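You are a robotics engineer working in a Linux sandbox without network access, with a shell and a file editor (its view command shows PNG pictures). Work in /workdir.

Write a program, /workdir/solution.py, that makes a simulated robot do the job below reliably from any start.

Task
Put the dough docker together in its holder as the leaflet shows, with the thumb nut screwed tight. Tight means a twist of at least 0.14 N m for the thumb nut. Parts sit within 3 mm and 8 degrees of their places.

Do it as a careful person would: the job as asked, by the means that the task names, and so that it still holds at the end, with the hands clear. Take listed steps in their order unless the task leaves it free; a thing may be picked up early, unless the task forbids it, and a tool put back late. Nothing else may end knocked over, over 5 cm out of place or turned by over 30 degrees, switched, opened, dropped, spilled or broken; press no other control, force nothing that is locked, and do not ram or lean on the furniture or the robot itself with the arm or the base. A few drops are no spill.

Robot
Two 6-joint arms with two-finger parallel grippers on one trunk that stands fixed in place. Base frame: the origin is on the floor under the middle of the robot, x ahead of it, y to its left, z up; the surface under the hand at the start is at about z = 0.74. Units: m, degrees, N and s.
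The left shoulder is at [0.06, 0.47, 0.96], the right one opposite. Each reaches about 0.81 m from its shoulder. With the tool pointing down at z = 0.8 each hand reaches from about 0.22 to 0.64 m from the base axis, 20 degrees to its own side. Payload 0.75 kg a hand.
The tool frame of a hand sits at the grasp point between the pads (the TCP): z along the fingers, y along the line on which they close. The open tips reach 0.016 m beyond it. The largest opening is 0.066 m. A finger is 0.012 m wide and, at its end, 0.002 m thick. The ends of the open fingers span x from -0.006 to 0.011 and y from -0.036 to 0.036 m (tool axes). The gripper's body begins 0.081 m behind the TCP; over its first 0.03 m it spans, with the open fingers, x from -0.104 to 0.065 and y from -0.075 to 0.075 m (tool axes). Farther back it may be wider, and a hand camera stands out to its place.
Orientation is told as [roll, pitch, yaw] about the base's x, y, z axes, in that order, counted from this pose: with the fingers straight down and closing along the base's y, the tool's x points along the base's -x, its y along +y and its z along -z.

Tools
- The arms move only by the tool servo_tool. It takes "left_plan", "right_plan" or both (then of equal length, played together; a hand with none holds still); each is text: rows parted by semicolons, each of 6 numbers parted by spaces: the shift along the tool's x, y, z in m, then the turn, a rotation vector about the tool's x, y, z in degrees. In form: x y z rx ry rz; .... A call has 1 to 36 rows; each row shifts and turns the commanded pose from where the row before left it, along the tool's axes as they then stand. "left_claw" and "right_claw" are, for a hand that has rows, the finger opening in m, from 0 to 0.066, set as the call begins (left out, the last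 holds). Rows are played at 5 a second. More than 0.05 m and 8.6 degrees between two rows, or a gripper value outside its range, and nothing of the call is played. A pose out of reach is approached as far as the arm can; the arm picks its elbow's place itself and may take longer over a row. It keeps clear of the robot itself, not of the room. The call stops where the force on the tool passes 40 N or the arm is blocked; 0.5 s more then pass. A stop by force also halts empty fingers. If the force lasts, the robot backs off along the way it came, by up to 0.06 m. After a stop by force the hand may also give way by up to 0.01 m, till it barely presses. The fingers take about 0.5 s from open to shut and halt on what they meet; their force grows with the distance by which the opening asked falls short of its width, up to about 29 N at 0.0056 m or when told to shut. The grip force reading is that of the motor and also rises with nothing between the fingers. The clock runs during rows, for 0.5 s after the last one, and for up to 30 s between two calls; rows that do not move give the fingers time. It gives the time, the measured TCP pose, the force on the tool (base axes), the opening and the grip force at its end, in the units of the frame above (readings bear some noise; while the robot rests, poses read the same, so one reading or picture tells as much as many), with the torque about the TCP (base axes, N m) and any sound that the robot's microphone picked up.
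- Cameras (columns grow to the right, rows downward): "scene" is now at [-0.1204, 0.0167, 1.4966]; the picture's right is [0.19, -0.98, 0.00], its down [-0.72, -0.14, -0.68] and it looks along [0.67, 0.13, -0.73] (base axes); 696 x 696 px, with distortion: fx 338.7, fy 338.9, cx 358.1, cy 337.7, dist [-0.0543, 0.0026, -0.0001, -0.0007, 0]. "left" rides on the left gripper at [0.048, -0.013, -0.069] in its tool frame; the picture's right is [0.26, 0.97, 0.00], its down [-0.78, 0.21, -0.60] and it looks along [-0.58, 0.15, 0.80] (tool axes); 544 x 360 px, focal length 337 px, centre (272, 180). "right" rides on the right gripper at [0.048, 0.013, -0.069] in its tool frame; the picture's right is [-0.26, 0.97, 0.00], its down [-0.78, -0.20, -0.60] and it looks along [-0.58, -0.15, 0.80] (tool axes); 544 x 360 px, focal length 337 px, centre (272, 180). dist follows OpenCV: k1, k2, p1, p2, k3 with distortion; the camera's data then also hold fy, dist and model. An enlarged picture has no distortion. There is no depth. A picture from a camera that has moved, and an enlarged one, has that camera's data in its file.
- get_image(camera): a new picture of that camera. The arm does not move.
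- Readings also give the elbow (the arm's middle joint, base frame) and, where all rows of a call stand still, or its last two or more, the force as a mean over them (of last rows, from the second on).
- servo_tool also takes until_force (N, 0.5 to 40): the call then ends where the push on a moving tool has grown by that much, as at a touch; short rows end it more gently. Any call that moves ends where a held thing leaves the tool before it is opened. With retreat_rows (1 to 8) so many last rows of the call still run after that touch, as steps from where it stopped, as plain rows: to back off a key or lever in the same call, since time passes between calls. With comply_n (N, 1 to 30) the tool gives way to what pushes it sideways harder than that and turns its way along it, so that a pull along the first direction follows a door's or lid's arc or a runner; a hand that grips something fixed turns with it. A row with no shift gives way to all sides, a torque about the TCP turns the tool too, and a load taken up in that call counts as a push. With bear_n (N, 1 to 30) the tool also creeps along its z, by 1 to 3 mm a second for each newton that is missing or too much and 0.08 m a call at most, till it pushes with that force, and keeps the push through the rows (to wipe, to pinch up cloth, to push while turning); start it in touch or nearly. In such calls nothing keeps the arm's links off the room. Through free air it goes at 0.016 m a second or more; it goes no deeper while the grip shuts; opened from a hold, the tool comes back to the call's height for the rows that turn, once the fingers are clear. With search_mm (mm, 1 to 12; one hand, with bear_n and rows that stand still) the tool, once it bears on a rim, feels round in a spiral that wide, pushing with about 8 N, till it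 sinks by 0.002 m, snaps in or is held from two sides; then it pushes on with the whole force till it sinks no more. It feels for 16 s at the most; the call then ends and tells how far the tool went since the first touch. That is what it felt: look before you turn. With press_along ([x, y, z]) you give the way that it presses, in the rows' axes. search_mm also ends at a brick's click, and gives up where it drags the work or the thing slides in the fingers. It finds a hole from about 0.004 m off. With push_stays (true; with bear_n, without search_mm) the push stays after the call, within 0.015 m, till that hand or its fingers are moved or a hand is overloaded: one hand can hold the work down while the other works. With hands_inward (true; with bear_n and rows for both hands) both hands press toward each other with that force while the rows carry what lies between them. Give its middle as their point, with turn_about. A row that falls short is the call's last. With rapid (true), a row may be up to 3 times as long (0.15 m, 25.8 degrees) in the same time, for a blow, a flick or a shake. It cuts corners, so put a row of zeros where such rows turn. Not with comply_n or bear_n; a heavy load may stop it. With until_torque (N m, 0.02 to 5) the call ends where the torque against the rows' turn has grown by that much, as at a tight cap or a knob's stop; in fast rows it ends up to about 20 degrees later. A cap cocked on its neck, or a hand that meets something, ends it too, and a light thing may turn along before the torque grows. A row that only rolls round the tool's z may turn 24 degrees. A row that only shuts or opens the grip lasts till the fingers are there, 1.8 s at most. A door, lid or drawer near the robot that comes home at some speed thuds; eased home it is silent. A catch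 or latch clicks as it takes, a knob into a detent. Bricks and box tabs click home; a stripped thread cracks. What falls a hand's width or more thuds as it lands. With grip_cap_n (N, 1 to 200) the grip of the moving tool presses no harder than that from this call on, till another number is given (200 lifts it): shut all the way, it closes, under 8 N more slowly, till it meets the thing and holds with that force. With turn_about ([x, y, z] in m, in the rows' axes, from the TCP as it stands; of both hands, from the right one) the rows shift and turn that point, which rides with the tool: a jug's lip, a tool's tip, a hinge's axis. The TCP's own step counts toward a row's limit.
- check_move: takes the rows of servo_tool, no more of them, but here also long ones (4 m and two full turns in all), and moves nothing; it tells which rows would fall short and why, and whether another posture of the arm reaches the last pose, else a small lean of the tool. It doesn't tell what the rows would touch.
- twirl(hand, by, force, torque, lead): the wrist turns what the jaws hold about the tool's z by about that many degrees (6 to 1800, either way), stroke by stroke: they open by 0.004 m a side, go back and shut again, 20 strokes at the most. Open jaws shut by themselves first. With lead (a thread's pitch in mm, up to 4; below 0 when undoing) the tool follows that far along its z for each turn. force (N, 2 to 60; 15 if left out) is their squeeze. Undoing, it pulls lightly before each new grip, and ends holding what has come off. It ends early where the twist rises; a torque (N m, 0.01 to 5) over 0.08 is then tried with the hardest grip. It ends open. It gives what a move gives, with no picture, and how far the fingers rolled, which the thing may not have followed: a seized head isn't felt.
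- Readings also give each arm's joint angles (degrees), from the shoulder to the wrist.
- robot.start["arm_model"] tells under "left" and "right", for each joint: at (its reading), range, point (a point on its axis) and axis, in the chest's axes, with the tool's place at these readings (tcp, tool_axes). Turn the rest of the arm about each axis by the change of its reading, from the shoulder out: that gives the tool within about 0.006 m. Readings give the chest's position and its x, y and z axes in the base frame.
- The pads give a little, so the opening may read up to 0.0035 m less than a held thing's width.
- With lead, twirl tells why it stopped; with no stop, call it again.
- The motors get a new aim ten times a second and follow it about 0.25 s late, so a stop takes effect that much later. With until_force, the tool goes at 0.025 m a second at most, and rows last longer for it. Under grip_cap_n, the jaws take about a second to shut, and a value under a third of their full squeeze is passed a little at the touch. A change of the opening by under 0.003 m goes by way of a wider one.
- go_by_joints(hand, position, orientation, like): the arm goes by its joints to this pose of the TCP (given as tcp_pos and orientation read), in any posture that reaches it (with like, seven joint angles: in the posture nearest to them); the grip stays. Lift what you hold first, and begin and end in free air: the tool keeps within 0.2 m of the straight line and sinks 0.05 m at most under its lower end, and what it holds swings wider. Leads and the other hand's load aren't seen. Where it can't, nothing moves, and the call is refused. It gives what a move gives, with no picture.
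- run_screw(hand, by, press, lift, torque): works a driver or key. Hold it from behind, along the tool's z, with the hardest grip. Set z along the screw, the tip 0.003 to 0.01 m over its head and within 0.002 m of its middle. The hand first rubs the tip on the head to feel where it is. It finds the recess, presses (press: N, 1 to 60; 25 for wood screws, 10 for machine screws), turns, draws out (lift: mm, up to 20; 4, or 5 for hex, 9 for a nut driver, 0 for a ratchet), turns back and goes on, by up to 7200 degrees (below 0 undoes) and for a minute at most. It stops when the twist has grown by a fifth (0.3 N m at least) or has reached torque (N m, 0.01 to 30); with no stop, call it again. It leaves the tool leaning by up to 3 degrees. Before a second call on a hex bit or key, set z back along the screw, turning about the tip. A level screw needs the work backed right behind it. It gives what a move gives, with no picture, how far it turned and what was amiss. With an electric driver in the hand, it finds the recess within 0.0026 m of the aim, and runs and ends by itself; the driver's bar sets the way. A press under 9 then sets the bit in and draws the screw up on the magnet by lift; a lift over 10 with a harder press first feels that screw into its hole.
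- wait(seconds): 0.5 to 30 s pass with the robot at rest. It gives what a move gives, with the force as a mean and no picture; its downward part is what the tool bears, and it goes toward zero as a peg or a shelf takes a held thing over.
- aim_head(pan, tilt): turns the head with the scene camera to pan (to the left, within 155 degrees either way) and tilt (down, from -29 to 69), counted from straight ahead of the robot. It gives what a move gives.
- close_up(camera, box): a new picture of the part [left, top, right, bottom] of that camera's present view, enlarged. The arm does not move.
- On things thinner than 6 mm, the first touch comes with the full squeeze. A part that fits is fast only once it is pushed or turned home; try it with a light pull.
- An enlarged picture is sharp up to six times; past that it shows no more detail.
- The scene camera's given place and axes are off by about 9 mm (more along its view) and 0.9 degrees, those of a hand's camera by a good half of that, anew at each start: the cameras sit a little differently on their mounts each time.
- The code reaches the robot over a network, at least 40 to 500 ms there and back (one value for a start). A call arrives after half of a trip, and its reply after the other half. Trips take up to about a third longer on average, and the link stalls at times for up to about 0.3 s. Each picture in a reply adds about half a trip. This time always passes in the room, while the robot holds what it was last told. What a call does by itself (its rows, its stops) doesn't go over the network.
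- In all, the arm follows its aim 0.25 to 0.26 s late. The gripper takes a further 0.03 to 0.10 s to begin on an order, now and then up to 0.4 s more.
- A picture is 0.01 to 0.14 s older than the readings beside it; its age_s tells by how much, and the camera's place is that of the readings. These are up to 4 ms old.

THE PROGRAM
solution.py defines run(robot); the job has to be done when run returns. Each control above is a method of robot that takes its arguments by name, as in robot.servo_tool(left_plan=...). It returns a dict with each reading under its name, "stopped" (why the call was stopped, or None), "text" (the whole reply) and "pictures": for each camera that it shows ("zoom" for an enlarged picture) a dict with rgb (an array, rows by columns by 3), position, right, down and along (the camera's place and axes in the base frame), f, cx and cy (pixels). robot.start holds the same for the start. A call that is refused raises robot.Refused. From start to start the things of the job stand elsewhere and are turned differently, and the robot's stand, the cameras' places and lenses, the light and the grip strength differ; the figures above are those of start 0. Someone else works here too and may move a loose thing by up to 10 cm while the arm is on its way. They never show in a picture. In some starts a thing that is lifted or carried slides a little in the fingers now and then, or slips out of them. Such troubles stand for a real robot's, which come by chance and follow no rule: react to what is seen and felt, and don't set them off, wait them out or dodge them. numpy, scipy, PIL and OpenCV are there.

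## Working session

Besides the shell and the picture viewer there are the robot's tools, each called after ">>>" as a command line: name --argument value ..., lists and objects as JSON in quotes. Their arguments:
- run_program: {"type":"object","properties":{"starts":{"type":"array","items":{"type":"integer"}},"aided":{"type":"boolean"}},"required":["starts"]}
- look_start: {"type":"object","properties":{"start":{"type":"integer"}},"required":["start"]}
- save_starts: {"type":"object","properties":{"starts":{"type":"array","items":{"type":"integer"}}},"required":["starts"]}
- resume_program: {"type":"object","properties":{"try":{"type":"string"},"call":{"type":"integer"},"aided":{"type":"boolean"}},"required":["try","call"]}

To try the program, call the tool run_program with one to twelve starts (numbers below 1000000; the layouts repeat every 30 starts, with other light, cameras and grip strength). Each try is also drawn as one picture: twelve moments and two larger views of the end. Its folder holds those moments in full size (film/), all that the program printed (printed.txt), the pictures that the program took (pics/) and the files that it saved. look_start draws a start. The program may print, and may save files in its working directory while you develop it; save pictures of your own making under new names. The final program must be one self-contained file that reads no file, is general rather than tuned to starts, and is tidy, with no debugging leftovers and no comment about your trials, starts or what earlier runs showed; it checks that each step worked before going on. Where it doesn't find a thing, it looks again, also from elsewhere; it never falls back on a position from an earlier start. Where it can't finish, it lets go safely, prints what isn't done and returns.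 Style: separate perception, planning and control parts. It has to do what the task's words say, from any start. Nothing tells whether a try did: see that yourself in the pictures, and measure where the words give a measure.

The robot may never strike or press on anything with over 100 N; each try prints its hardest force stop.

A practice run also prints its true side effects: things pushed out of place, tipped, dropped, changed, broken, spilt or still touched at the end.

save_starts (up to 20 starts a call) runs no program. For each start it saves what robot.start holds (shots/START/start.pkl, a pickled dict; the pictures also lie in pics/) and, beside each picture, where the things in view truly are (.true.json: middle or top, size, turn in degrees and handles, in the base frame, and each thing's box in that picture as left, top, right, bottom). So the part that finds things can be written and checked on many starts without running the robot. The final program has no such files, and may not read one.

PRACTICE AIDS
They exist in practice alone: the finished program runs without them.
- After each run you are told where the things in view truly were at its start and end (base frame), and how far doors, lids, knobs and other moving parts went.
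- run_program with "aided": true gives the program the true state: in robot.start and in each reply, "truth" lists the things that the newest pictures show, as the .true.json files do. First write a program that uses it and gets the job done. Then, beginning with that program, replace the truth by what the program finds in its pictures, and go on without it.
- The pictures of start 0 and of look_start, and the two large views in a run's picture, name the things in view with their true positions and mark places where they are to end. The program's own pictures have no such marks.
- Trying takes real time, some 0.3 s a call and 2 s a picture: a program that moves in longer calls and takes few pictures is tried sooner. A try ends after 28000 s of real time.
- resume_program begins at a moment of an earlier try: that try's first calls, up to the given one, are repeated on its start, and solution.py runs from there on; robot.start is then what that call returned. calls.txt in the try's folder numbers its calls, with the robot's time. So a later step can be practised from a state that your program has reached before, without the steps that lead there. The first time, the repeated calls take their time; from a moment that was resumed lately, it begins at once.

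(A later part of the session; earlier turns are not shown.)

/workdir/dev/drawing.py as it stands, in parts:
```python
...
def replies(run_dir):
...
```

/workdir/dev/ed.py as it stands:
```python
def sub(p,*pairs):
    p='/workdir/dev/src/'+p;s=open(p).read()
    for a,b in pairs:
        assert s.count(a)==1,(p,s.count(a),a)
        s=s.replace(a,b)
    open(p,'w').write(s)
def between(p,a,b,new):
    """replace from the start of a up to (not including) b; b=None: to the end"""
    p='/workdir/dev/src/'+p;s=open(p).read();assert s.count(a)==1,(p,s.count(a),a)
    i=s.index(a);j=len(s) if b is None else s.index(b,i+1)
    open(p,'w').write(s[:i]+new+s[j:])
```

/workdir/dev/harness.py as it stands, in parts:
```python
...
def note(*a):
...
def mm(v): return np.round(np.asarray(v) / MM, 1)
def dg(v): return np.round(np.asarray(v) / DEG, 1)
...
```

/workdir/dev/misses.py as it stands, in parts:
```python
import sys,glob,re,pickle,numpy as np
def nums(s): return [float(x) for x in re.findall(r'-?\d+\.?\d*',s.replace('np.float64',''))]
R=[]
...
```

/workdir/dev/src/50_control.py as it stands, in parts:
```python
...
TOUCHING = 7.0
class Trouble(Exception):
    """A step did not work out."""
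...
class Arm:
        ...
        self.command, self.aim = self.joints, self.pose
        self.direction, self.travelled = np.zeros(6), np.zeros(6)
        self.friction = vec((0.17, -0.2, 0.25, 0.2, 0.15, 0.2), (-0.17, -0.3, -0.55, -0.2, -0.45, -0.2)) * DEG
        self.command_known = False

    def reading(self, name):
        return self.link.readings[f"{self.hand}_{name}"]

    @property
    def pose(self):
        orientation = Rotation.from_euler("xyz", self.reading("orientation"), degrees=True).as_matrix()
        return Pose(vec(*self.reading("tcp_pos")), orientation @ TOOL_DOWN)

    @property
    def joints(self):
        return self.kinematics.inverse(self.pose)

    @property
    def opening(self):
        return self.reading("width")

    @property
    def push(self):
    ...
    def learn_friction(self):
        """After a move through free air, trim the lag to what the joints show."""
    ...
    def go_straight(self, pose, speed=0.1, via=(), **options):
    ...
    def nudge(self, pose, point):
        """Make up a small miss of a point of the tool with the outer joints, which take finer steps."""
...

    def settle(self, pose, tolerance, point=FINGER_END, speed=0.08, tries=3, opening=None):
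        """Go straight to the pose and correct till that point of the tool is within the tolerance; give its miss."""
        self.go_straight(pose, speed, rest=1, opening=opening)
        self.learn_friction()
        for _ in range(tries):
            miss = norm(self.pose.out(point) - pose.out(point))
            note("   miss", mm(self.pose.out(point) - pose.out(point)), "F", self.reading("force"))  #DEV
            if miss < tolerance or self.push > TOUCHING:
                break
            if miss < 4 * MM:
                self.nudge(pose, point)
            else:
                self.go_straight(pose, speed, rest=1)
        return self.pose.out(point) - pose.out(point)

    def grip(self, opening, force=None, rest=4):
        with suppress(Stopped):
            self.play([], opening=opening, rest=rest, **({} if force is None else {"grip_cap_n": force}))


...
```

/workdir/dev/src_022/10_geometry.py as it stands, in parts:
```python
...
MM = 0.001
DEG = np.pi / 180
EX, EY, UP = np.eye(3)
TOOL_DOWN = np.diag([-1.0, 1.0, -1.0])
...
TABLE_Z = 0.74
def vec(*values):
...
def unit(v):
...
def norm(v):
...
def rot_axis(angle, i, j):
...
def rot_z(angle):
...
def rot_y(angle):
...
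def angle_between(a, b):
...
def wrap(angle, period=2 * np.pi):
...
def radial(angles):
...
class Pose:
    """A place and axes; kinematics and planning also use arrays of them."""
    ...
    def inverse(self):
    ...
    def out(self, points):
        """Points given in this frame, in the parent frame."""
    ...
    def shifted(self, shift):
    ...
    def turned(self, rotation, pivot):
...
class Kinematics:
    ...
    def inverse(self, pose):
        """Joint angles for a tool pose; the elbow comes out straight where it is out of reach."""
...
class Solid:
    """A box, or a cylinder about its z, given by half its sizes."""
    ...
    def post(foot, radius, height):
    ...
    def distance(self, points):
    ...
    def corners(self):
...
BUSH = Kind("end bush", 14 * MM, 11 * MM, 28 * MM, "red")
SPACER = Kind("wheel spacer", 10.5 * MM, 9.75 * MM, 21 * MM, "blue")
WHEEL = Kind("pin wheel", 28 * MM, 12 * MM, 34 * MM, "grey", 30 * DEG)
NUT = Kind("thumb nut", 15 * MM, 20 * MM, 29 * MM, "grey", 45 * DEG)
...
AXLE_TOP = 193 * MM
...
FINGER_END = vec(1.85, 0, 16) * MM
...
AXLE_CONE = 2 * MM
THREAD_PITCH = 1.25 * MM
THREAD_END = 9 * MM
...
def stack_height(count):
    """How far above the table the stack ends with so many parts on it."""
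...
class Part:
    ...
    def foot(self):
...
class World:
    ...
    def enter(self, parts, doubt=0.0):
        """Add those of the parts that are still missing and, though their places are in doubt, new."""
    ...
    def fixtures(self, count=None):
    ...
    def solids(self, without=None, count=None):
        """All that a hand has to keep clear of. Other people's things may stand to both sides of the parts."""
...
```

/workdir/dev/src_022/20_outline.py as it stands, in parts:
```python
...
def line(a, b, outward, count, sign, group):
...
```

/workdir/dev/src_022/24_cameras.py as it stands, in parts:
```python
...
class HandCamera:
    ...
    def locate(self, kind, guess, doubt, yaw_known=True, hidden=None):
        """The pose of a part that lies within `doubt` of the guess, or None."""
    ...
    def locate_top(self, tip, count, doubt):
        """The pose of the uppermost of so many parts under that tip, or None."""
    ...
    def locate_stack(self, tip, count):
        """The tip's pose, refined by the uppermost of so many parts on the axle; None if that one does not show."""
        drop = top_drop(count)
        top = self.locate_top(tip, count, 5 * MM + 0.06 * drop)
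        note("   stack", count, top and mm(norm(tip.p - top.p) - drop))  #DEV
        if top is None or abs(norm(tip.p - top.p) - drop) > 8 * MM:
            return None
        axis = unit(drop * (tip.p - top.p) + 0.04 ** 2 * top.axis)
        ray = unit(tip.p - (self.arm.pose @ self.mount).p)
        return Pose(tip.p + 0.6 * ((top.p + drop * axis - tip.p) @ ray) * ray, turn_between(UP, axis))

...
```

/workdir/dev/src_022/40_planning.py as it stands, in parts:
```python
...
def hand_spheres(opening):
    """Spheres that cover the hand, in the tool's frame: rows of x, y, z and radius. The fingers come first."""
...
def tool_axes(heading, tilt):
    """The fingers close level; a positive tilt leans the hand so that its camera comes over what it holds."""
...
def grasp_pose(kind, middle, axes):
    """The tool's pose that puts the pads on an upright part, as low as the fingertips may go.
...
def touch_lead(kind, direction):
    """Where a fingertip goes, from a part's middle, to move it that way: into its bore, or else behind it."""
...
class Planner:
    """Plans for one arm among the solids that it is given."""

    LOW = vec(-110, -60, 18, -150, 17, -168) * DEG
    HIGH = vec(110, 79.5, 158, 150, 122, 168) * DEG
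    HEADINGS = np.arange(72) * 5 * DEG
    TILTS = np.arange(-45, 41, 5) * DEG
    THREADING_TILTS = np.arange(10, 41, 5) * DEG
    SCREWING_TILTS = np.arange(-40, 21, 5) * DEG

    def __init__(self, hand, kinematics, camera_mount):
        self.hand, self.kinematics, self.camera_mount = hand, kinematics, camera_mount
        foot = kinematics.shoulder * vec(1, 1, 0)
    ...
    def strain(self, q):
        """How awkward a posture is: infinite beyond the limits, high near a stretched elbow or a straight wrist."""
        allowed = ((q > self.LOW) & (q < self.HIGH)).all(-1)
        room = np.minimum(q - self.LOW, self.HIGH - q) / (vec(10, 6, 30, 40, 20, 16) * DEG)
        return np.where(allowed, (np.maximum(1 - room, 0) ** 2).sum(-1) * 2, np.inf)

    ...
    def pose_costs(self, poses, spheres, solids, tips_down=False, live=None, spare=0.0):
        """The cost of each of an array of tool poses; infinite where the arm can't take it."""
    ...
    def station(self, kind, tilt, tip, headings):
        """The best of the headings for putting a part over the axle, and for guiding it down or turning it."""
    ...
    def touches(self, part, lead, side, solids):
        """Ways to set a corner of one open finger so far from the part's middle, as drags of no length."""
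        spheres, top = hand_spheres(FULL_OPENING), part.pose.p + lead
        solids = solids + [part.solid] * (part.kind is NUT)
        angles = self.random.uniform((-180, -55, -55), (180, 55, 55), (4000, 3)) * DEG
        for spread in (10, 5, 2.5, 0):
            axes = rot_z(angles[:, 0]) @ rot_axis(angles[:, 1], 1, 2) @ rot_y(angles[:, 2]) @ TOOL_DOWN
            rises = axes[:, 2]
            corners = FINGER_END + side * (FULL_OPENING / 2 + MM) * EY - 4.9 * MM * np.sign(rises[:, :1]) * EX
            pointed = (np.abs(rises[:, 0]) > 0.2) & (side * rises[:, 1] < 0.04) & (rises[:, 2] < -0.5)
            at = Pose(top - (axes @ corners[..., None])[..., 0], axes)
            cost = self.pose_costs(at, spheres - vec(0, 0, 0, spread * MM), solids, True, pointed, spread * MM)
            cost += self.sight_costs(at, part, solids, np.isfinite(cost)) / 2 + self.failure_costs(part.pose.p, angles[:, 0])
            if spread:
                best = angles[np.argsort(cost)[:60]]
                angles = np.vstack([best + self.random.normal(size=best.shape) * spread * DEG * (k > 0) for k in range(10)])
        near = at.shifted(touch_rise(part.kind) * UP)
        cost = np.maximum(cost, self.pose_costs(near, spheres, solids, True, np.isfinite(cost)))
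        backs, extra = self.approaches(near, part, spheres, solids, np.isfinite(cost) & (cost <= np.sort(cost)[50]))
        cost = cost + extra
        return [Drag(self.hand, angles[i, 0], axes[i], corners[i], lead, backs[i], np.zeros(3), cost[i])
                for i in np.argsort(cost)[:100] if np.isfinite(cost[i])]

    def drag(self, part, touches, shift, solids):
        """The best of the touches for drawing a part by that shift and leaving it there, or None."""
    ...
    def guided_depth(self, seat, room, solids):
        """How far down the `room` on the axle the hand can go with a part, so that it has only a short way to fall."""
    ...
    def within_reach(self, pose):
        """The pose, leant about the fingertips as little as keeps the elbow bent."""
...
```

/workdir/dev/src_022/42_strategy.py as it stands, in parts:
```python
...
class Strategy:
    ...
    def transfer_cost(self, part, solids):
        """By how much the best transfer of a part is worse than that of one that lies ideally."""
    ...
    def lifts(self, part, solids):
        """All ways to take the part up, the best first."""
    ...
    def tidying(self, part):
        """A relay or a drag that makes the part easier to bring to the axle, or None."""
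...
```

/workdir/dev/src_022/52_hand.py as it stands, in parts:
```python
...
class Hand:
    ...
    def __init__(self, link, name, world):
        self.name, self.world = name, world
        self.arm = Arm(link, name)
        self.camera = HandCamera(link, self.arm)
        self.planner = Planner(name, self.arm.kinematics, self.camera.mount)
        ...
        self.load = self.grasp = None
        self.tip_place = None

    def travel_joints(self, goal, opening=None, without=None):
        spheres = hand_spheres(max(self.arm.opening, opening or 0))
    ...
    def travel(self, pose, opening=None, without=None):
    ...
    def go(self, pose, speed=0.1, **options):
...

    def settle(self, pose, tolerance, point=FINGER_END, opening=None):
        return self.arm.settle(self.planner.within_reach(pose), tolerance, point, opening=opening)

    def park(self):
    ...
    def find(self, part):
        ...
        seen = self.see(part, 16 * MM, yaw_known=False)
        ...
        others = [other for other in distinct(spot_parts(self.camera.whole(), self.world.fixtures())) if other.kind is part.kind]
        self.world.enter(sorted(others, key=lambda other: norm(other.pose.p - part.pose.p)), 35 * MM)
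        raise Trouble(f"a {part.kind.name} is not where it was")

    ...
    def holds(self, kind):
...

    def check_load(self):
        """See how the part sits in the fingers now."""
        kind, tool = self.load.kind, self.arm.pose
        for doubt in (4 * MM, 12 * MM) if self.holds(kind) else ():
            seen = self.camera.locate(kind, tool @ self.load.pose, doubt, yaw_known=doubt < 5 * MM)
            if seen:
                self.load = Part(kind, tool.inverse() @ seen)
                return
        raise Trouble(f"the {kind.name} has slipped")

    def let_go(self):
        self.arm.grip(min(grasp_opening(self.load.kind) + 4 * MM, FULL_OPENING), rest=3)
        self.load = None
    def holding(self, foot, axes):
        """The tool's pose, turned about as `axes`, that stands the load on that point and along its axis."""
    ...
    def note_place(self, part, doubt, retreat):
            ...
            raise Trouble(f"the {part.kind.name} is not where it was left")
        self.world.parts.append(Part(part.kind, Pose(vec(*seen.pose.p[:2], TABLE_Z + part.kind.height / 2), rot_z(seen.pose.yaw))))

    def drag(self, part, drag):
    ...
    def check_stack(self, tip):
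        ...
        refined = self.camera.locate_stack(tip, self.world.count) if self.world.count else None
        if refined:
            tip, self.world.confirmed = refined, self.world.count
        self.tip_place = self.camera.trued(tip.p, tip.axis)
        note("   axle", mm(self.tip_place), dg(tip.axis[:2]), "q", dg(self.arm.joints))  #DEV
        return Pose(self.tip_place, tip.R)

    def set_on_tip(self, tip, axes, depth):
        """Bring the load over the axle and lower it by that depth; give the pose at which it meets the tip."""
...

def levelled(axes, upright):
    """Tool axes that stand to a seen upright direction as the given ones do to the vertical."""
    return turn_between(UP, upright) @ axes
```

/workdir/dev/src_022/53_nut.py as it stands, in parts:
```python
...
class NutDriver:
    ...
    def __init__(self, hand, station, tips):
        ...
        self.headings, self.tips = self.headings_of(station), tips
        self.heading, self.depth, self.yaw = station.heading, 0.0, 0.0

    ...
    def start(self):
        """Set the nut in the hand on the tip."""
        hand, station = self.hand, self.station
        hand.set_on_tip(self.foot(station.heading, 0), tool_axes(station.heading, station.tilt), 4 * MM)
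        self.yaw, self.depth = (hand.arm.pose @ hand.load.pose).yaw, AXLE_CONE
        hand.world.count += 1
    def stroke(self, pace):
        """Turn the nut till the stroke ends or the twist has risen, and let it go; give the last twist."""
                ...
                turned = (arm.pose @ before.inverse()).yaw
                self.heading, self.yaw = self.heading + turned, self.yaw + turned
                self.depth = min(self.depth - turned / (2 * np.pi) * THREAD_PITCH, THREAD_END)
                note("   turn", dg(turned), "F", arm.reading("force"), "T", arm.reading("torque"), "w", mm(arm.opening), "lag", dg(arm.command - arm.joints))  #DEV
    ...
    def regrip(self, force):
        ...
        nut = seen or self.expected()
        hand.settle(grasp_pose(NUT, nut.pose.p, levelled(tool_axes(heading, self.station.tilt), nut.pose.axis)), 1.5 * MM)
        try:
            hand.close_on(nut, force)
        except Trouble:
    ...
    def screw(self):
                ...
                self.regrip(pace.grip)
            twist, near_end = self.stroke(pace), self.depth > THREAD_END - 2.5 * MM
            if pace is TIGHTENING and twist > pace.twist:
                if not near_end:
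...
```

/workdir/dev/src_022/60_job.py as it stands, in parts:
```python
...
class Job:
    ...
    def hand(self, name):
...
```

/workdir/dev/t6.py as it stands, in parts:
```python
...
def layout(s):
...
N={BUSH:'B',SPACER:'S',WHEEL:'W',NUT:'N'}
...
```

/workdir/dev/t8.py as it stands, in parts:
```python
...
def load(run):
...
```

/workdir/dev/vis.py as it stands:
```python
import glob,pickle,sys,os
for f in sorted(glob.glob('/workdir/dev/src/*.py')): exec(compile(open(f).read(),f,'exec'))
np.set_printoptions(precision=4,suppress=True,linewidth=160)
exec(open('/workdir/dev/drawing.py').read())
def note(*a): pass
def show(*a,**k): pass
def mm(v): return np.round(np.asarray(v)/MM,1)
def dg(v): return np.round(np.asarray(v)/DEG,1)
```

```bash
cd /workdir; cp -r dev/src dev/src_023; cat > /tmp/e.py <<'E'
exec(open('/workdir/dev/ed.py').read())
sub('10_geometry.py',('''    @property
    def solid(self):
        return Solid.post(self.foot, self.kind.radius, self.kind.height)
''','''    @property
    def solid(self):
        return Solid.post(self.foot, self.kind.radius, self.kind.height)

    def on_table(self):
        return Part(self.kind, Pose(vec(*self.pose.p[:2], TABLE_Z + self.kind.height / 2), rot_z(self.pose.yaw)))
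'''))
sub('24_cameras.py',('''        top = self.locate_top(tip, count, 5 * MM + 0.06 * drop)
''','''        top = self.locate_top(tip, count, 5 * MM + 0.06 * drop) or self.locate_top(Pose(tip.p), count, 5 * MM + 0.16 * drop)
'''))
between('50_control.py','    def settle(self','    def grip(self','''    def settle(self, pose, tolerance, point=FINGER_END, opening=None, slack=0.0):
        """Go straight to the pose and correct till that point of the tool is within the tolerance; give its miss.

        The tool may stay higher or lower by the slack.
        """
        self.go_straight(pose, 0.08, rest=1, opening=opening)
        self.learn_friction()
        for _ in range(3):
            aim = pose.shifted(np.clip((self.pose.out(point) - pose.out(point))[2], -slack, slack) * UP)
            miss = norm(self.pose.out(point) - aim.out(point))
            note("   miss", mm(self.pose.out(point) - pose.out(point)), "F", self.reading("force"))  #DEV
            if miss < tolerance or self.push > TOUCHING:
                break
            if miss < 4 * MM:
                self.nudge(aim, point)
            else:
                self.go_straight(pose, 0.08, rest=1)
        return self.pose.out(point) - pose.out(point)

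''')
sub('52_hand.py',('''    def settle(self, pose, tolerance, point=FINGER_END, opening=None):
        return self.arm.settle(self.planner.within_reach(pose), tolerance, point, opening=opening)
''','''    def settle(self, pose, tolerance, point=FINGER_END, **options):
        return self.arm.settle(self.planner.within_reach(pose), tolerance, point, **options)
'''),('''        self.world.enter(sorted(others, key=lambda other: norm(other.pose.p - part.pose.p)), 35 * MM)
''','''        others.sort(key=lambda other: norm(other.pose.p - part.pose.p))
        self.world.enter([seen.on_table(), *others] if seen else others, 35 * MM)
'''),('''        self.world.parts.append(Part(part.kind, Pose(vec(*seen.pose.p[:2], TABLE_Z + part.kind.height / 2), rot_z(seen.pose.yaw))))
''','''        self.world.parts.append(seen.on_table())
'''),('''        self.tip_place = None

    def travel_joints''','''        self.tip_place = self.tip_axes = None

    def travel_joints'''),
('''        if refined:
            tip, self.world.confirmed = refined, self.world.count
''','''        if refined:
            tip, self.world.confirmed = refined, self.world.count
        elif self.world.count and self.tip_axes is not None:
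            tip = Pose(tip.p, self.tip_axes)
        self.tip_axes = tip.R
'''))
between('52_hand.py','    def check_load(self','    def let_go(self','''    def check_load(self):
        """See how the part sits in the fingers now."""
        kind, tool = self.load.kind, self.arm.pose
        expected = tool @ self.load.pose
        for doubt in (4 * MM, 12 * MM) if self.holds(kind) else ():
            seen = self.camera.locate(kind, expected, doubt, yaw_known=False)
            if seen and angle_between(seen.axis, expected.axis) < 15 * DEG:
                self.load = Part(kind, tool.inverse() @ seen)
                return
        raise Trouble(f"the {kind.name} has slipped")

''')
between('52_hand.py','    def set_on_tip(self','\n\ndef levelled','''    def under(self, tip):
        """How far under the tip the load's foot is, and how far beside the axle."""
        off = self.arm.pose.out(self.load.foot) - tip.p
        return -off[2], norm(off[:2])

    def sink(self, tip, seat, depth):
        """Lower the load step by step till it is so far under the tip or is held up."""
        for _ in range(5):
            self.go(seat.shifted(-min(max(self.under(tip)[0], 0) + 7 * MM, depth) * UP), 0.025, rest=1)
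            note("   on tip", mm(self.arm.pose.out(self.load.foot) - tip.p), self.arm.reading("force"))  #DEV
            if self.under(tip)[0] > depth - 2 * MM or self.arm.push > TOUCHING:
                return

    def is_on_axle(self, tip):
        """Whether the load is on the axle. One that has missed it is held up, or else gives way in the fingers."""
        if self.load.kind is NUT:
            return self.under(tip)[1] < 1.8 * MM
        if self.under(tip)[0] > 7 * MM:
            self.check_load()
        depth, beside = self.under(tip)
        note("   on axle", mm(depth), mm(beside))  #DEV
        return depth > 7 * MM and beside < 5 * MM

    def set_on_tip(self, tip, station):
        """Bring the load over the axle and start it on the tip; give the pose at which it meets the tip."""
        kind, axes = self.load.kind, tool_axes(station.heading, station.tilt)
        self.travel(self.holding(tip, axes).shifted(25 * MM * UP))
        for _ in range(3):
            self.check_load()
            seat = self.holding(tip, axes)
            with suppress(Trouble):
                self.settle(seat.shifted(6.5 * MM * UP), 1 * MM, self.load.foot, slack=2.5 * MM)
                self.sink(tip, seat, (4.5 if kind is NUT else 12) * MM)
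                if self.is_on_axle(tip):
                    return seat
            self.go(seat.shifted(25 * MM * UP), 0.05, rest=1)
        self.planner.failures.append((self.world.tip, station.heading))
        raise Trouble(f"the {kind.name} does not go on the axle")

    def thread(self, tip, station):
        """Slide the load down the axle and let it go; a wheel is turned on the way so that its pins come into line."""
        world, kind = self.world, self.load.kind
        seat = self.set_on_tip(tip, station)
        if kind is WHEEL:
            note("   pins off", dg(wrap(world.holder.yaw - (seat @ self.load.pose).yaw, kind.period)))  #DEV
            seat = seat.turned(rot_z(wrap(world.holder.yaw - (seat @ self.load.pose).yaw, kind.period)), tip.p)
        room = AXLE_TOP - stack_height(world.count) - 3 * MM
        try:
            depth = self.planner.guided_depth(seat.shifted(world.tip - tip.p), room, world.fixtures())
            self.go(seat.shifted(-depth * UP), 0.05)
            note("   down", mm(self.arm.pose.p - seat.p), self.arm.reading("force"), mm(self.arm.opening))  #DEV
        finally:
            self.let_go()
            world.count += 1
            self.go(seat.shifted(6 * MM * UP), 0.08)
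''')
sub('53_nut.py',('''        hand, station = self.hand, self.station
        hand.set_on_tip(self.foot(station.heading, 0), tool_axes(station.heading, station.tilt), 4 * MM)
''','''        hand = self.hand
        hand.set_on_tip(self.foot(self.station.heading, 0), self.station)
'''),('''self.heading, self.depth, self.yaw = station.heading, 0.0, 0.0''','''self.heading, self.depth, self.yaw, self.turns = station.heading, 0.0, 0.0, 0.0'''),
('''                self.heading, self.yaw = self.heading + turned, self.yaw + turned
''','''                self.heading, self.yaw, self.turns = self.heading + turned, self.yaw + turned, self.turns - turned / (2 * np.pi)
'''),
('''            twist, near_end = self.stroke(pace), self.depth > THREAD_END - 2.5 * MM
''','''            twist = self.stroke(pace)
            near_end = max(self.depth, AXLE_CONE + self.turns * THREAD_PITCH) > THREAD_END - 2 * MM
'''),
('''        hand.settle(grasp_pose(NUT, nut.pose.p, levelled(tool_axes(heading, self.station.tilt), nut.pose.axis)), 1.5 * MM)
        try:
''','''        at = grasp_pose(NUT, nut.pose.p, levelled(tool_axes(heading, self.station.tilt), nut.pose.axis))
        if not any(norm(hand.settle(at, 1.5 * MM)) < 3.5 * MM for _ in range(3)):
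            raise Trouble("the fingers don't get round the thumb nut")
        try:
'''))
E
python3 /tmp/e.py; dev/build.sh ""; cat dev/t15.py; cat dev/t6.py | head -40
```

```text
__name__='x';exec(open('/workdir/dev/t6.py').read())
rng=np.random.default_rng(int(sys.argv[1]));n=int(sys.argv[2]);bad=0;costs=[]
for i in range(n):
    W,S=layout(0);W.holder=H=Pose(vec(rng.choice([.4,.45,.5]),rng.choice([-.13,-.03,.02,.02,.07,.12,.17]),.74),rot_z(-90*DEG));W.leaflet=Pose(H.p+vec(rng.uniform(.19,.23),rng.uniform(-.1,.05),0))
    k=[BUSH,SPACER,WHEEL,NUT][i%4];uv=vec(rng.uniform(-40,230),rng.uniform(35+k.radius/MM+1,140))
    part=Part(k,Pose(H.out(vec(*uv,k.height/2/MM)*MM)));W.parts=[part];line=[];worst=0
    for _ in range(4):
        m=S.tidying(part)
        if m is None: break
        worst=max(worst,m.cost)
        if isinstance(m,Drag): line.append('DRAG %s %s c%.1f'%(m.hand[0],mm(W.holder.R.T@m.shift)[:2],m.cost));part.pose=part.pose.shifted(m.shift)
        else: line.append('relay %s%d c%.1f'%(m.grasp.hand[0],round(m.grasp.tilt/DEG),m.cost));part.pose=Pose(m.spot)
    c=S.transfer_cost(part,W.solids(part,13));costs.append(max(worst,c))
    if max(c,worst)>6: print(H.p[:2],N[k],uv.round(),line,round(c,1),flush=True)
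costs=np.array(costs);print('fail',np.isinf(costs).mean(),'>6',(costs>6).mean())
exec(open('/workdir/dev/vis.py').read())
import json,time
LEAF={0:(215,-13,-4),1:(210,49,1),2:(222,-15,0),3:(200,-52,1),4:(218,-43,1),5:(193,15,3),6:(215,11,0),7:(212,-5,5),8:(190,52,0),9:(207,-148,8),17:(215,-60,0)}
def mount(S,h):
    class Rb: start=S
    l=Link(Rb());return HandCamera(l,Arm(l,h)).mount
def layout(s):
    S=pickle.load(open(f'/workdir/shots/{s}/start.pkl','rb'))
    T=json.load(open(f'/workdir/shots/{s}/pics/000_scene.true.json'))['things'];F=[t for t in T if t['name']=='docker frame'][0]['centre']
    H=Pose(vec(F[0],F[1]+.096,.74),rot_z(-90*DEG));P={h:Planner(h,Kinematics(S['arm_model'][h],vec(*S['chest position'])),mount(S,h)) for h in HANDS}
    l=LEAF.get(s,(205,0,0))
    W=World(H,Pose(H.p+vec(l[0],l[1],0)*MM,rot_z(l[2]*DEG)),[Part(k,Pose(vec(*t['centre']),rot_z(t['yaw']*DEG))) for t in T for k in KINDS if k.name==t['name']])
    return W,Strategy(W,P)
N={BUSH:'B',SPACER:'S',WHEEL:'W',NUT:'N'}
def solve(W,S):
    line=[];ok=True
    for part in W.parts:
        for _ in range(4):
            t=time.time();m=S.tidying(part);t=time.time()-t
            if m is None: break
            uv=mm(W.holder.into(part.pose.p))[:2]
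            if isinstance(m,Drag): line.append('%s%s DRAG %s %s c%.1f (%.0fs)'%(N[part.kind],uv,m.hand[0],mm(W.holder.R.T@m.shift)[:2],m.cost,t));part.pose=part.pose.shifted(m.shift)
            else: line.append('%s%s relay %s%d c%.1f (%.0fs)'%(N[part.kind],uv,m.grasp.hand[0],round(m.grasp.tilt/DEG),m.cost,t));part.pose=Pose(m.spot)
    hand=None;seq=[]
    for k in ASSEMBLY:
        if not [p for p in W.parts if p.kind is k]: W.count+=1;continue
        t=S.next_transfer(hand)
        if t is None: seq.append('[NONE %s %s]'%(N[k],[mm(W.holder.into(p.pose.p))[:2] for p in W.parts if p.kind is k]));ok=False;W.parts.remove([p for p in W.parts if p.kind is k][0])
        else: hand=t.grasp.hand;seq.append('%s%.1f%s%d'%(N[k],t.cost,hand[0],round(t.grasp.tilt/DEG))+('/%d'%round(t.station.stroke/DEG) if k is NUT else ''));W.parts.remove(t.part)
        W.count+=1
    return ok,line,seq
if __name__=='__main__':
  for s in map(int,sys.argv[1:]):
    W,S=layout(s);t0=time.time();ok,line,seq=solve(W,S)
    print(s,W.holder.p[:2],' | '.join(line),'\n     ',' '.join(seq),round(time.time()-t0,1),flush=True)
```

```bash
cd /workdir; cat > /tmp/e.py <<'E'
exec(open('/workdir/dev/ed.py').read())
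sub('52_hand.py',('''        elif self.world.count and self.tip_axes is not None:
            tip = Pose(tip.p, self.tip_axes)
        self.tip_axes = tip.R
''','''        if refined or not self.world.count:
            self.tip_axes = tip.R
        elif self.tip_axes is not None:
            tip = Pose(tip.p, self.tip_axes)
'''))
E
python3 /tmp/e.py; grep -n "holder \[\|TROUBLE\| + " runs/022_start32/trace.txt | cut -c1-150 | sed -n '1,3p;14,30p'; cat > dev/t24.py <<'E'
__name__='x';exec(open('/workdir/dev/t6.py').read())
for k in (SPACER,BUSH,WHEEL,NUT):
  for r in map(int,sys.argv[1:]):
    W,S=layout(2);W.holder=H=Pose(vec(.5,.12,.74),rot_z(-90*DEG));W.leaflet=Pose(H.p+vec(.222,-.015,0))
    a=np.arctan2(.302,.675);part=Part(k,Pose(vec(.06+r*MM*np.cos(a),-.47+r*MM*np.sin(a),.74+k.height/2)));W.parts=[part];line=[];t=time.time()
    for _ in range(4):
        m=S.tidying(part)
        if m is None: break
        if isinstance(m,Drag): line.append('DRAG %s %s c%.1f tilt %d q %s'%(m.hand[0],mm(m.shift)[:2],m.cost,dg(angle_between(m.axes[:,2],-UP)),dg(S.planners[m.hand].kinematics.inverse(m.pose(part)))));part.pose=part.pose.shifted(m.shift)
        else: line.append('relay %s%d c%.1f'%(m.grasp.hand[0],round(m.grasp.tilt/DEG),m.cost));part.pose=Pose(m.spot)
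    print(N[k],r,line,round(S.transfer_cost(part,W.solids(part,13)),1),'%.0fs'%(time.time()-t),flush=True)
E
python3 dev/t24.py 700 715 730 740
```

```text
4:[  14   28.2] holder [448.6 170.1 740. ] -89.4 leaflet [677.  161.3 740. ] 1.0
8:[  20   45.8] holder [450.3 168.8 740. ] -89.4 leaflet [678.8 159.9 740. ] 1.0
9:[  28   51.9]    + thumb nut [512.8 108.2 750. ]
20:[  28   51.9]    + end bush [ 530.4 -129.1  745.5]
21:[  28   51.9]    + end bush [596.9 -26.2 745.5]
24:[  30   65.9]    + wheel spacer [524.8  35.4 744.9]
37:[  46  108.4]    + wheel spacer [ 761.  -163.1  744.9]
38:[  46  108.4] TROUBLE a wheel spacer is not where it was
294:[ 406  787.9] TROUBLE there is no wheel spacer to be had
295:[ 406  787.9] TROUBLE there is no wheel spacer to be had
296:[ 406  787.9] TROUBLE there is no wheel spacer to be had
297:[ 406  787.9] TROUBLE there is no wheel spacer to be had
298:[ 406  787.9] TROUBLE there is no wheel spacer to be had
S 700 ['DRAG r [-34.6  20. ] c2.1 tilt 48 q [ 29.1  76.2  36.5 -43.7  29.9 -15.4]', 'relay r40 c3.1'] 0.0 1s
S 715 ['DRAG r [-67.6  18.1] c3.8 tilt 51 q [ 28.5  78.1  34.  -44.   25.8 -18.8]', 'relay r35 c1.8'] 0.6 1s
S 730 [] inf 0s
S 740 [] inf 0s
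B 700 ['DRAG r [-34.6  20. ] c2.0 tilt 49 q [ 29.4  75.5  38.4 -48.5  28.8 -10.5]', 'relay r-40 c3.1'] 0.1 1s
B 715 ['DRAG r [-67.6  18.1] c3.8 tilt 52 q [ 29.2  77.8  35.3 -51.6  26.2  -9.2]', 'relay r35 c2.6'] 0.6 1s
B 730 [] inf 0s
B 740 [] inf 0s
W 700 ['DRAG r [-34.6  20. ] c2.0 tilt 42 q [ 24.9  75.6  35.  -15.8  28.5 142.2]', 'relay r40 c2.7'] 0.0 1s
W 715 ['DRAG r [-34.6  20. ] c4.1 tilt 46 q [ 26.4  78.1  31.7 -27.4  27.1 149.6]', 'DRAG r [-34.6  20. ] c1.4 tilt 40 q [ 28.2  74.8  36.  -19.   30.9 145.6]', 'relay r35 c0.9'] 0.6 1s
W 730 [] inf 0s
W 740 [] inf 0s
N 700 ['relay r-45 c8.4'] 0.1 2s
N 715 [] inf 2s
N 730 [] inf 1s
N 740 [] inf 1s
```

```bash
cd /workdir; cat > /tmp/m.py <<'E'
import json,glob,numpy as np,pickle
P=[]
for s in range(20):
    T=json.load(open(f'/workdir/shots/{s}/pics/000_scene.true.json'))['things'];F=[t for t in T if t['name']=='docker frame'][0]['centre']
    P+=[(*t['centre'][:2],F[0],F[1]+.096) for t in T if t['name'] in('end bush','pin wheel','wheel spacer','thumb nut')]
P=np.array(P)
def r(p): return np.minimum(np.hypot(p[...,0]-.06,p[...,1]-.47),np.hypot(p[...,0]-.06,p[...,1]+.47))
print(len(P),np.percentile(r(P),[50,90,99,100]),'x',P[:,0].min(),P[:,0].max(),'rel x',(P[:,0]-P[:,2]).min(),(P[:,0]-P[:,2]).max(),'rel y',(P[:,1]-P[:,3]).min(),(P[:,1]-P[:,3]).max())
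rng=np.random.default_rng(0);a=rng.uniform(0,6.283,(400,len(P)));d=rng.uniform(.05,.1,a.shape)
Q=P[None,:,:2]+np.stack([d*np.cos(a),d*np.sin(a)],-1)
ok=~((Q[...,0]>P[:,2]+.19)&(abs(Q[...,1]-P[:,3])<.22))
R=r(Q)[ok]
for lim in (.70,.72,.73,.74,.75): print(lim,(R>lim).mean().round(4))
# moves seen
for d in sorted(glob.glob('/workdir/runs/02[02]*')):
    f=open(d+'/replies.pkl','rb');s=int(d.split('start')[1])%30
    T0=[t for t in json.load(open(f'/workdir/shots/{s}/pics/000_scene.true.json'))['things']]
    seen=set();n=-1;first={}
    while n<140:
        try: e=pickle.load(f)
        except EOFError: break
        n+=1
        if isinstance(e[2],str): continue
        for t in e[2].get('truth') or []:
            if t['centre'][2]<.755 and t['name'] in('end bush','pin wheel','wheel spacer','thumb nut'):
                c=tuple(np.round(t['centre'][:2],2))
                if min(np.hypot(*(np.array(t['centre'][:2])-u['centre'][:2])) if u['name']==t['name'] else 9 for u in T0)>.02 and c not in seen and n>28: seen.add(c); first.setdefault(t['name'],(n,c))
    print(d[-11:],first)
E
python3 /tmp/m.py 2>&1 | sed 's/np.float64//g' | cut -c1-200
```

```text
273 [0.47315959 0.627644   0.69438549 0.71543693] x 0.211 0.718 rel x -0.216 0.26799999999999996 rel y -0.364 0.305
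0.7 0.0164
0.72 0.0086
0.73 0.0059
0.74 0.0036
0.75 0.0022
/020_start1 {'wheel spacer': (33, ((0.21), (0.14))), 'pin wheel': (87, ((0.5), (0.02))), 'end bush': (122, ((0.64), (-0.26)))}
020_start10 {'wheel spacer': (40, ((0.28), (0.09))), 'pin wheel': (113, ((0.53), (0.1))), 'end bush': (139, ((0.29), (0.04)))}
020_start12 {'wheel spacer': (29, ((0.52), (-0.16))), 'thumb nut': (33, ((0.33), (-0.14))), 'pin wheel': (57, ((0.49), (0.22)))}
020_start15 {'thumb nut': (32, ((0.37), (-0.14))), 'wheel spacer': (52, ((0.37), (-0.04))), 'end bush': (111, ((0.58), (0.1)))}
020_start17 {'pin wheel': (36, ((0.54), (-0.16)))}
/020_start3 {'pin wheel': (31, ((0.56), (-0.09))), 'end bush': (41, ((0.65), (-0.32)))}
/020_start4 {'wheel spacer': (29, ((0.59), (-0.25))), 'end bush': (81, ((0.62), (-0.17)))}
/020_start5 {'pin wheel': (41, ((0.55), (-0.29)))}
/020_start6 {'wheel spacer': (29, ((0.2), (0.37))), 'end bush': (56, ((0.29), (0.05))), 'thumb nut': (112, ((0.47), (0.21)))}
/020_start7 {'wheel spacer': (29, ((0.46), (-0.29))), 'pin wheel': (61, ((0.54), (-0.17)))}
/020_start8 {'wheel spacer': (29, ((0.47), (-0.19)))}
/020_start9 {}
022_start10 {'wheel spacer': (39, ((0.3), (0.08))), 'thumb nut': (91, ((0.55), (0.24))), 'pin wheel': (113, ((0.56), (0.38)))}
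022_start11 {'wheel spacer': (53, ((0.52), (-0.21)))}
022_start13 {'wheel spacer': (45, ((0.53), (-0.11)))}
022_start15 {'thumb nut': (36, ((0.58), (-0.19))), 'wheel spacer': (56, ((0.29), (-0.13))), 'end bush': (119, ((0.58), (0.09))), 'pin wheel': (133, ((0.66), (-0.12)))}
022_start16 {}
022_start17 {'pin wheel': (46, ((0.52), (-0.13)))}
022_start18 {'wheel spacer': (29, ((0.21), (0.13))), 'end bush': (47, ((0.27), (0.11)))}
022_start19 {'thumb nut': (41, ((0.29), (-0.02))), 'wheel spacer': (63, ((0.33), (-0.12))), 'end bush': (82, ((0.54), (0.13)))}
022_start30 {'end bush': (48, ((0.31), (-0.11))), 'wheel spacer': (57, ((0.45), (-0.09)))}
022_start32 {'thumb nut': (39, ((0.54), (0.08))), 'wheel spacer': (44, ((0.74), (-0.17))), 'end bush': (57, ((0.31), (-0.16)))}
/022_start4 {'wheel spacer': (33, ((0.59), (-0.25))), 'end bush': (61, ((0.62), (-0.19)))}
/022_start7 {}
```

```bash
cd /workdir; cat > /tmp/m.py <<'E'
import json,glob,numpy as np,pickle
P=[]
for s in range(20):
    T=json.load(open(f'/workdir/shots/{s}/pics/000_scene.true.json'))['things'];F=[t for t in T if t['name']=='docker frame'][0]['centre']
    for t in T:
        if t['name'] in('end bush','pin wheel','wheel spacer','thumb nut'):
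            x,y=t['centre'][:2];P.append((round(min(np.hypot(x-.06,y-.47),np.hypot(x-.06,y+.47)),3),s,t['name'],x,y,'holder',F[0],round(F[1]+.096,3),'rel',round(x-F[0],3),round(y-F[1]-.096,3)))
for p in sorted(P)[::-1][:12]: print(*p)
E
python3 /tmp/m.py
```

```text
0.715 14 wheel spacer 0.617 -0.021 holder 0.5 0.27 rel 0.117 -0.291
0.705 4 wheel spacer 0.645 -0.076 holder 0.5 -0.03 rel 0.145 -0.046
0.696 2 end bush 0.595 -0.025 holder 0.45 0.17 rel 0.145 -0.195
0.694 17 pin wheel 0.718 0.25 holder 0.45 0.02 rel 0.268 0.23
0.688 15 pin wheel 0.621 -0.071 holder 0.5 0.07 rel 0.121 -0.141
0.682 2 wheel spacer 0.657 -0.141 holder 0.45 0.17 rel 0.207 -0.311
0.678 4 wheel spacer 0.576 0.03 holder 0.5 -0.03 rel 0.076 0.06
0.675 9 pin wheel 0.567 -0.024 holder 0.45 0.07 rel 0.117 -0.094
0.673 12 pin wheel 0.558 0.018 holder 0.45 0.02 rel 0.108 -0.002
0.667 15 end bush 0.563 0.032 holder 0.5 0.07 rel 0.063 -0.038
0.661 19 pin wheel 0.59 0.075 holder 0.45 0.12 rel 0.14 -0.045
0.66 10 thumb nut 0.525 0.002 holder 0.4 0.12 rel 0.125 -0.118
```

```bash
cd /workdir; cat > /tmp/e.py <<'E'
exec(open('/workdir/dev/ed.py').read())
sub('40_planning.py',('HIGH = vec(110, 79.5, 158','HIGH = vec(110, 80.6, 158'),('(vec(10, 6, 30, 40, 20, 16) * DEG)','(vec(10, 7, 30, 40, 20, 16) * DEG)'),
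('''        angles = self.random.uniform((-180, -55, -55), (180, 55, 55), (4000, 3)) * DEG
        for spread in (10, 5, 2.5, 0):
''','''        inward = unit(self.kinematics.shoulder - top)
        angles = self.random.uniform((-180, -62, -55), (180, 62, 55), (4000, 3)) * DEG
        for spread in (10, 6, 3.5, 2, 1, 0):
'''),('(rises[:, 2] < -0.5)','(rises[:, 2] < -0.44)'),
('''            at = Pose(top - (axes @ corners[..., None])[..., 0], axes)
''','''            at = Pose(top + 2 * spread * MM * inward - (axes @ corners[..., None])[..., 0], axes)
'''))
E
python3 /tmp/e.py; python3 dev/t24.py 715 725 733 740 | cut -c1-200
```

```text
S 715 ['DRAG r [-67.6  18.1] c3.4 tilt 51 q [ 28.8  78.   34.7 -47.8  25.8 -15. ]', 'relay r35 c1.7'] 0.6 1s
S 725 ['DRAG r [-67.6  18.1] c5.1 tilt 53 q [ 28.6  79.8  31.8 -48.1  24.3 -15.8]', 'relay r35 c1.8'] 0.6 1s
S 733 ['DRAG r [-67.6  18.1] c7.7 tilt 56 q [ 28.   80.5  31.9 -51.4  20.2 -14.7]', 'relay r35 c2.1'] 0.6 0s
S 740 [] inf 0s
B 715 ['DRAG r [-67.6  18.1] c3.5 tilt 52 q [ 29.3  78.3  33.9 -49.9  27.7 -11. ]', 'relay r35 c2.5'] 0.6 1s
B 725 ['DRAG r [-67.6  18.1] c5.1 tilt 53 q [ 28.5  79.5  32.3 -48.1  23.8 -16.5]', 'relay r35 c2.6'] 0.6 1s
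B 733 ['DRAG r [-67.6  18.1] c7.4 tilt 56 q [ 28.   80.3  31.8 -50.2  20.4 -15.7]', 'relay r35 c3.0'] 0.6 0s
B 740 [] inf 0s
W 715 ['DRAG r [-34.6  20. ] c3.8 tilt 47 q [ 26.4  78.   32.1 -27.5  26.7 149.8]', 'relay r40 c4.7'] 0.0 1s
W 725 ['DRAG r [-67.6  18.1] c5.8 tilt 54 q [ 28.9  79.7  31.9 -50.5  25.2 -13.1]', 'relay r40 c1.8'] 0.0 1s
W 733 ['DRAG r [-67.6  18.1] c8.3 tilt 55 q [ 27.9  80.5  30.9 -47.7  21.6 -15.2]', 'relay r40 c1.6'] 0.0 1s
W 740 [] inf 0s
N 715 [] inf 3s
N 725 [] inf 2s
N 733 [] inf 2s
N 740 [] inf 2s
```

```bash
cd /workdir; cat > dev/t25.py <<'E'
"""t25.py SEED N : monte carlo of far parts"""
__name__='x';exec(open('/workdir/dev/t6.py').read())
rng=np.random.default_rng(int(sys.argv[1]));n=int(sys.argv[2]);R=[]
for i in range(n):
    W,S=layout(0);k=[BUSH,NUT,SPACER,NUT,WHEEL][i%5]
    while True:
        W.holder=H=Pose(vec(rng.choice([.4,.45,.5]),rng.choice([-.13,-.03,.02,.02,.07,.12,.17,.27]),.74),rot_z(-90*DEG));W.leaflet=Pose(H.p+vec(rng.uniform(.19,.23),rng.uniform(-.1,.05),0))
        p=H.p+vec(rng.uniform(0,.27),rng.uniform(-.364,.305),k.height/2);r=min(np.hypot(p[0]-.06,p[1]-s*.47) for s in (1,-1))
        if .69<r<.75 and min(x.distance(p.copy()) for x in W.fixtures())>k.radius+.025: break
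    part=Part(k,Pose(p));W.parts=[part];line=[];worst=0;t=time.time()
    for _ in range(5):
        m=S.tidying(part)
        if m is None: break
        worst=max(worst,m.cost)
        if isinstance(m,Drag): line.append('D%s%.0f/%.0f c%.0f'%(m.hand[0],norm(m.shift)/MM,norm(m.lead[:2])/MM,m.cost));part.pose=part.pose.shifted(m.shift)
        else: line.append('R%s%d c%.0f'%(m.grasp.hand[0],round(m.grasp.tilt/DEG),m.cost));part.pose=Pose(m.spot)
    c=S.transfer_cost(part,W.solids(part,13));R.append((N[k]=='N',round(r/MM),N[k],'ok' if np.isfinite(c) else 'FAIL',mm(p-H.p)[:2].round(),' '.join(line)))
for x in sorted(R,key=lambda x:x[:2]):
    if x[3]=='FAIL' or '-v' in sys.argv: print(*x[1:])
for nut in (0,1): print(nut,' '.join('%d%s'%(x[1],'!'*(x[3]=='FAIL')) for x in sorted(R,key=lambda x:x[:2]) if x[0]==nut))
E
python3 dev/t25.py 1 60
```

```text
728 W FAIL [ 234. -292.] 
750 S FAIL [ 194. -340.] 
693 N FAIL [101. -57.] 
694 N FAIL [  85. -104.] 
700 N FAIL [ 116. -115.] 
706 N FAIL [ 100. -134.] 
712 N FAIL [ 100. -165.] 
717 N FAIL [ 235. -296.] 
722 N FAIL [ 122. -137.] 
734 N FAIL [258. 274.] 
0 691 691 692 694 694 696 696 696 696 697 698 699 701 702 703 704 704 705 705 705 706 706 707 709 710 714 715 717 717 718 720 722 728! 734 741 750!
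1 690 693! 693 694! 697 699 700 700 700! 702 706 706! 706 710 712! 714 716 716 717! 722! 724 726 731 734!
```

```bash
cd /workdir; cat > /tmp/n.py <<'E'
__name__='x';exec(open('/workdir/dev/t6.py').read())
for hy,rel in ((.02,(101,-57)),(.07,(85,-104)),(.07,(116,-115)),(.17,(100,-165))):
    W,S=layout(0);W.holder=H=Pose(vec(.5,hy,.74),rot_z(-90*DEG));W.leaflet=Pose(H.p+vec(.21,-.02,0))
    part=Part(NUT,Pose(H.p+vec(*rel,10)*MM));W.parts=[part];solids=W.solids(part)
    print(hy,rel,[round(np.hypot(part.pose.p[0]-.06,part.pose.p[1]-s*.47),3) for s in (1,-1)],len(S.lifts(part,solids)))
    out=[]
    for a in range(0,360,15):
        direction=radial(np.array(a*DEG))
        way = part.pose.p + np.arange(0, 0.24, 0.01)[:, None] * direction
        gaps = np.min([solid.distance(way + 3 * MM * UP) for solid in solids], 0) - NUT.radius
        blocked = np.flatnonzero(gaps < np.minimum(gaps[0] + (np.arange(len(way)) - 1) * MM, 4 * MM))
        n=min([len(way), *blocked])
        lift=next((i for i in range(4,n,2) if S.lifts(Part(NUT,Pose(way[i])),solids)),None)
        for pl in S.planners.values():
            t=[x for side in (1,-1) for x in pl.touches(part,touch_lead(NUT,direction),side,solids)]
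            if t:
                far=max([0]+[i for i in range(1,n,2) if pl.drag(part,t,way[i]-part.pose.p,solids)])
                out.append('%d%s:far%d/free%d/lift%s'%(a,pl.hand[0],far,n,lift))
    print('   ',' '.join(out))
E
python3 /tmp/n.py
```

```text
0.02 (101, -57) [np.float64(0.741), np.float64(0.693)] 0
    90r:far1/free24/lift6 105r:far1/free24/lift6 120r:far0/free10/lift6 135r:far1/free7/liftNone 150r:far1/free6/liftNone 165r:far0/free5/liftNone 180r:far0/free5/liftNone 240l:far0/free10/liftNone 255l:far0/free24/lift12 270l:far0/free24/lift10 285l:far0/free24/lift8 300l:far0/free18/lift6 315l:far0/free13/lift4
0.07 (85, -104) [np.float64(0.728), np.float64(0.682)] 0
    60r:far0/free21/lift8 75r:far1/free24/lift8 90r:far1/free24/lift10 105r:far1/free13/liftNone 120r:far0/free7/liftNone 135r:far0/free5/liftNone 150r:far0/free4/liftNone 225l:far0/free5/liftNone 240l:far0/free7/liftNone
0.07 (116, -115) [np.float64(0.758), np.float64(0.7)] 0
    0r:far0/free8/liftNone 15r:far0/free8/liftNone 30r:far1/free9/liftNone 45r:far1/free11/liftNone 60r:far1/free15/liftNone 75r:far3/free24/lift8 90r:far3/free24/lift8 105r:far0/free24/lift10 120r:far0/free13/liftNone 135r:far1/free9/liftNone 150r:far1/free8/liftNone 165r:far0/free7/liftNone 180r:far0/free7/liftNone
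0.17 (100, -165) [np.float64(0.713), np.float64(0.719)] 0
    0r:far1/free9/liftNone 15r:far1/free10/liftNone 30r:far1/free11/liftNone 45r:far1/free13/liftNone 60r:far1/free18/lift8 75r:far3/free24/lift6 90r:far1/free24/lift6 105r:far1/free18/lift14 120r:far1/free10/liftNone 135r:far1/free7/liftNone 150r:far1/free6/liftNone 165r:far0/free5/liftNone 240l:far0/free17/lift4 255l:far0/free16/lift4 270l:far0/free15/lift4 285l:far0/free16/lift4 300l:far0/free17/lift4 315r:far1/free21/lift6 330r:far1/free11/liftNone 345r:far1/free10/liftNone
```

```bash
cd /workdir; cat > /tmp/n.py <<'E'
__name__='x';exec(open('/workdir/dev/t6.py').read())
rng=np.random.default_rng(0)
for hy,rel in ((.02,(101,-57)),(.07,(85,-104)),(.07,(116,-115)),(.17,(100,-165)),(.12,(100,-134)),(.12,(122,-137))):
    W,S=layout(0);W.holder=H=Pose(vec(.5,hy,.74),rot_z(-90*DEG));W.leaflet=Pose(H.p+vec(.21,-.02,0))
    part=Part(NUT,Pose(H.p+vec(*rel,10)*MM));W.parts=[part];solids=W.solids(part)
    out=[]
    for roll in (0,10,20,30):
      for z in (7,12):
        best=(np.inf,)
        for pl in S.planners.values():
            h,t,r=[x.ravel()*DEG for x in np.meshgrid(np.arange(0,360,3),np.arange(-56,57,2),(-roll,roll))]
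            axes=rot_z(h)@rot_axis(r,1,2)@rot_y(t)@TOOL_DOWN
            at=Pose(part.pose.p+(z-10)*MM*UP-axes@FINGER_END,axes)
            c=pl.pose_costs(at,hand_spheres(38*MM),solids,True)
            i=c.argmin()
            if c[i]<best[0]: best=(c[i],pl.hand[0],dg(h[i]),dg(t[i]),np.isfinite(c).sum())
        out.append('r%d z%d:%s'%(roll,z,'-' if np.isinf(best[0]) else '%.1f%s h%d t%d n%d'%best))
    print(hy,rel,round(min(np.hypot(part.pose.p[0]-.06,part.pose.p[1]-s*.47) for s in (1,-1)),3),' | '.join(out))
E
python3 /tmp/n.py
```

```text
0.02 (101, -57) 0.693 r0 z7:- | r0 z12:- | r10 z7:- | r10 z12:- | r20 z7:- | r20 z12:- | r30 z7:- | r30 z12:-
0.07 (85, -104) 0.682 r0 z7:- | r0 z12:- | r10 z7:- | r10 z12:- | r20 z7:- | r20 z12:- | r30 z7:- | r30 z12:-
0.07 (116, -115) 0.7 r0 z7:- | r0 z12:- | r10 z7:- | r10 z12:- | r20 z7:- | r20 z12:- | r30 z7:- | r30 z12:-
0.17 (100, -165) 0.713 r0 z7:- | r0 z12:- | r10 z7:- | r10 z12:6.1r h75 t-52 n1 | r20 z7:4.7r h84 t-48 n10 | r20 z12:2.8r h81 t-48 n16 | r30 z7:- | r30 z12:-
0.12 (100, -134) 0.707 r0 z7:- | r0 z12:- | r10 z7:- | r10 z12:- | r20 z7:- | r20 z12:- | r30 z7:- | r30 z12:-
0.12 (122, -137) 0.722 r0 z7:- | r0 z12:- | r10 z7:- | r10 z12:- | r20 z7:- | r20 z12:- | r30 z7:- | r30 z12:-
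```

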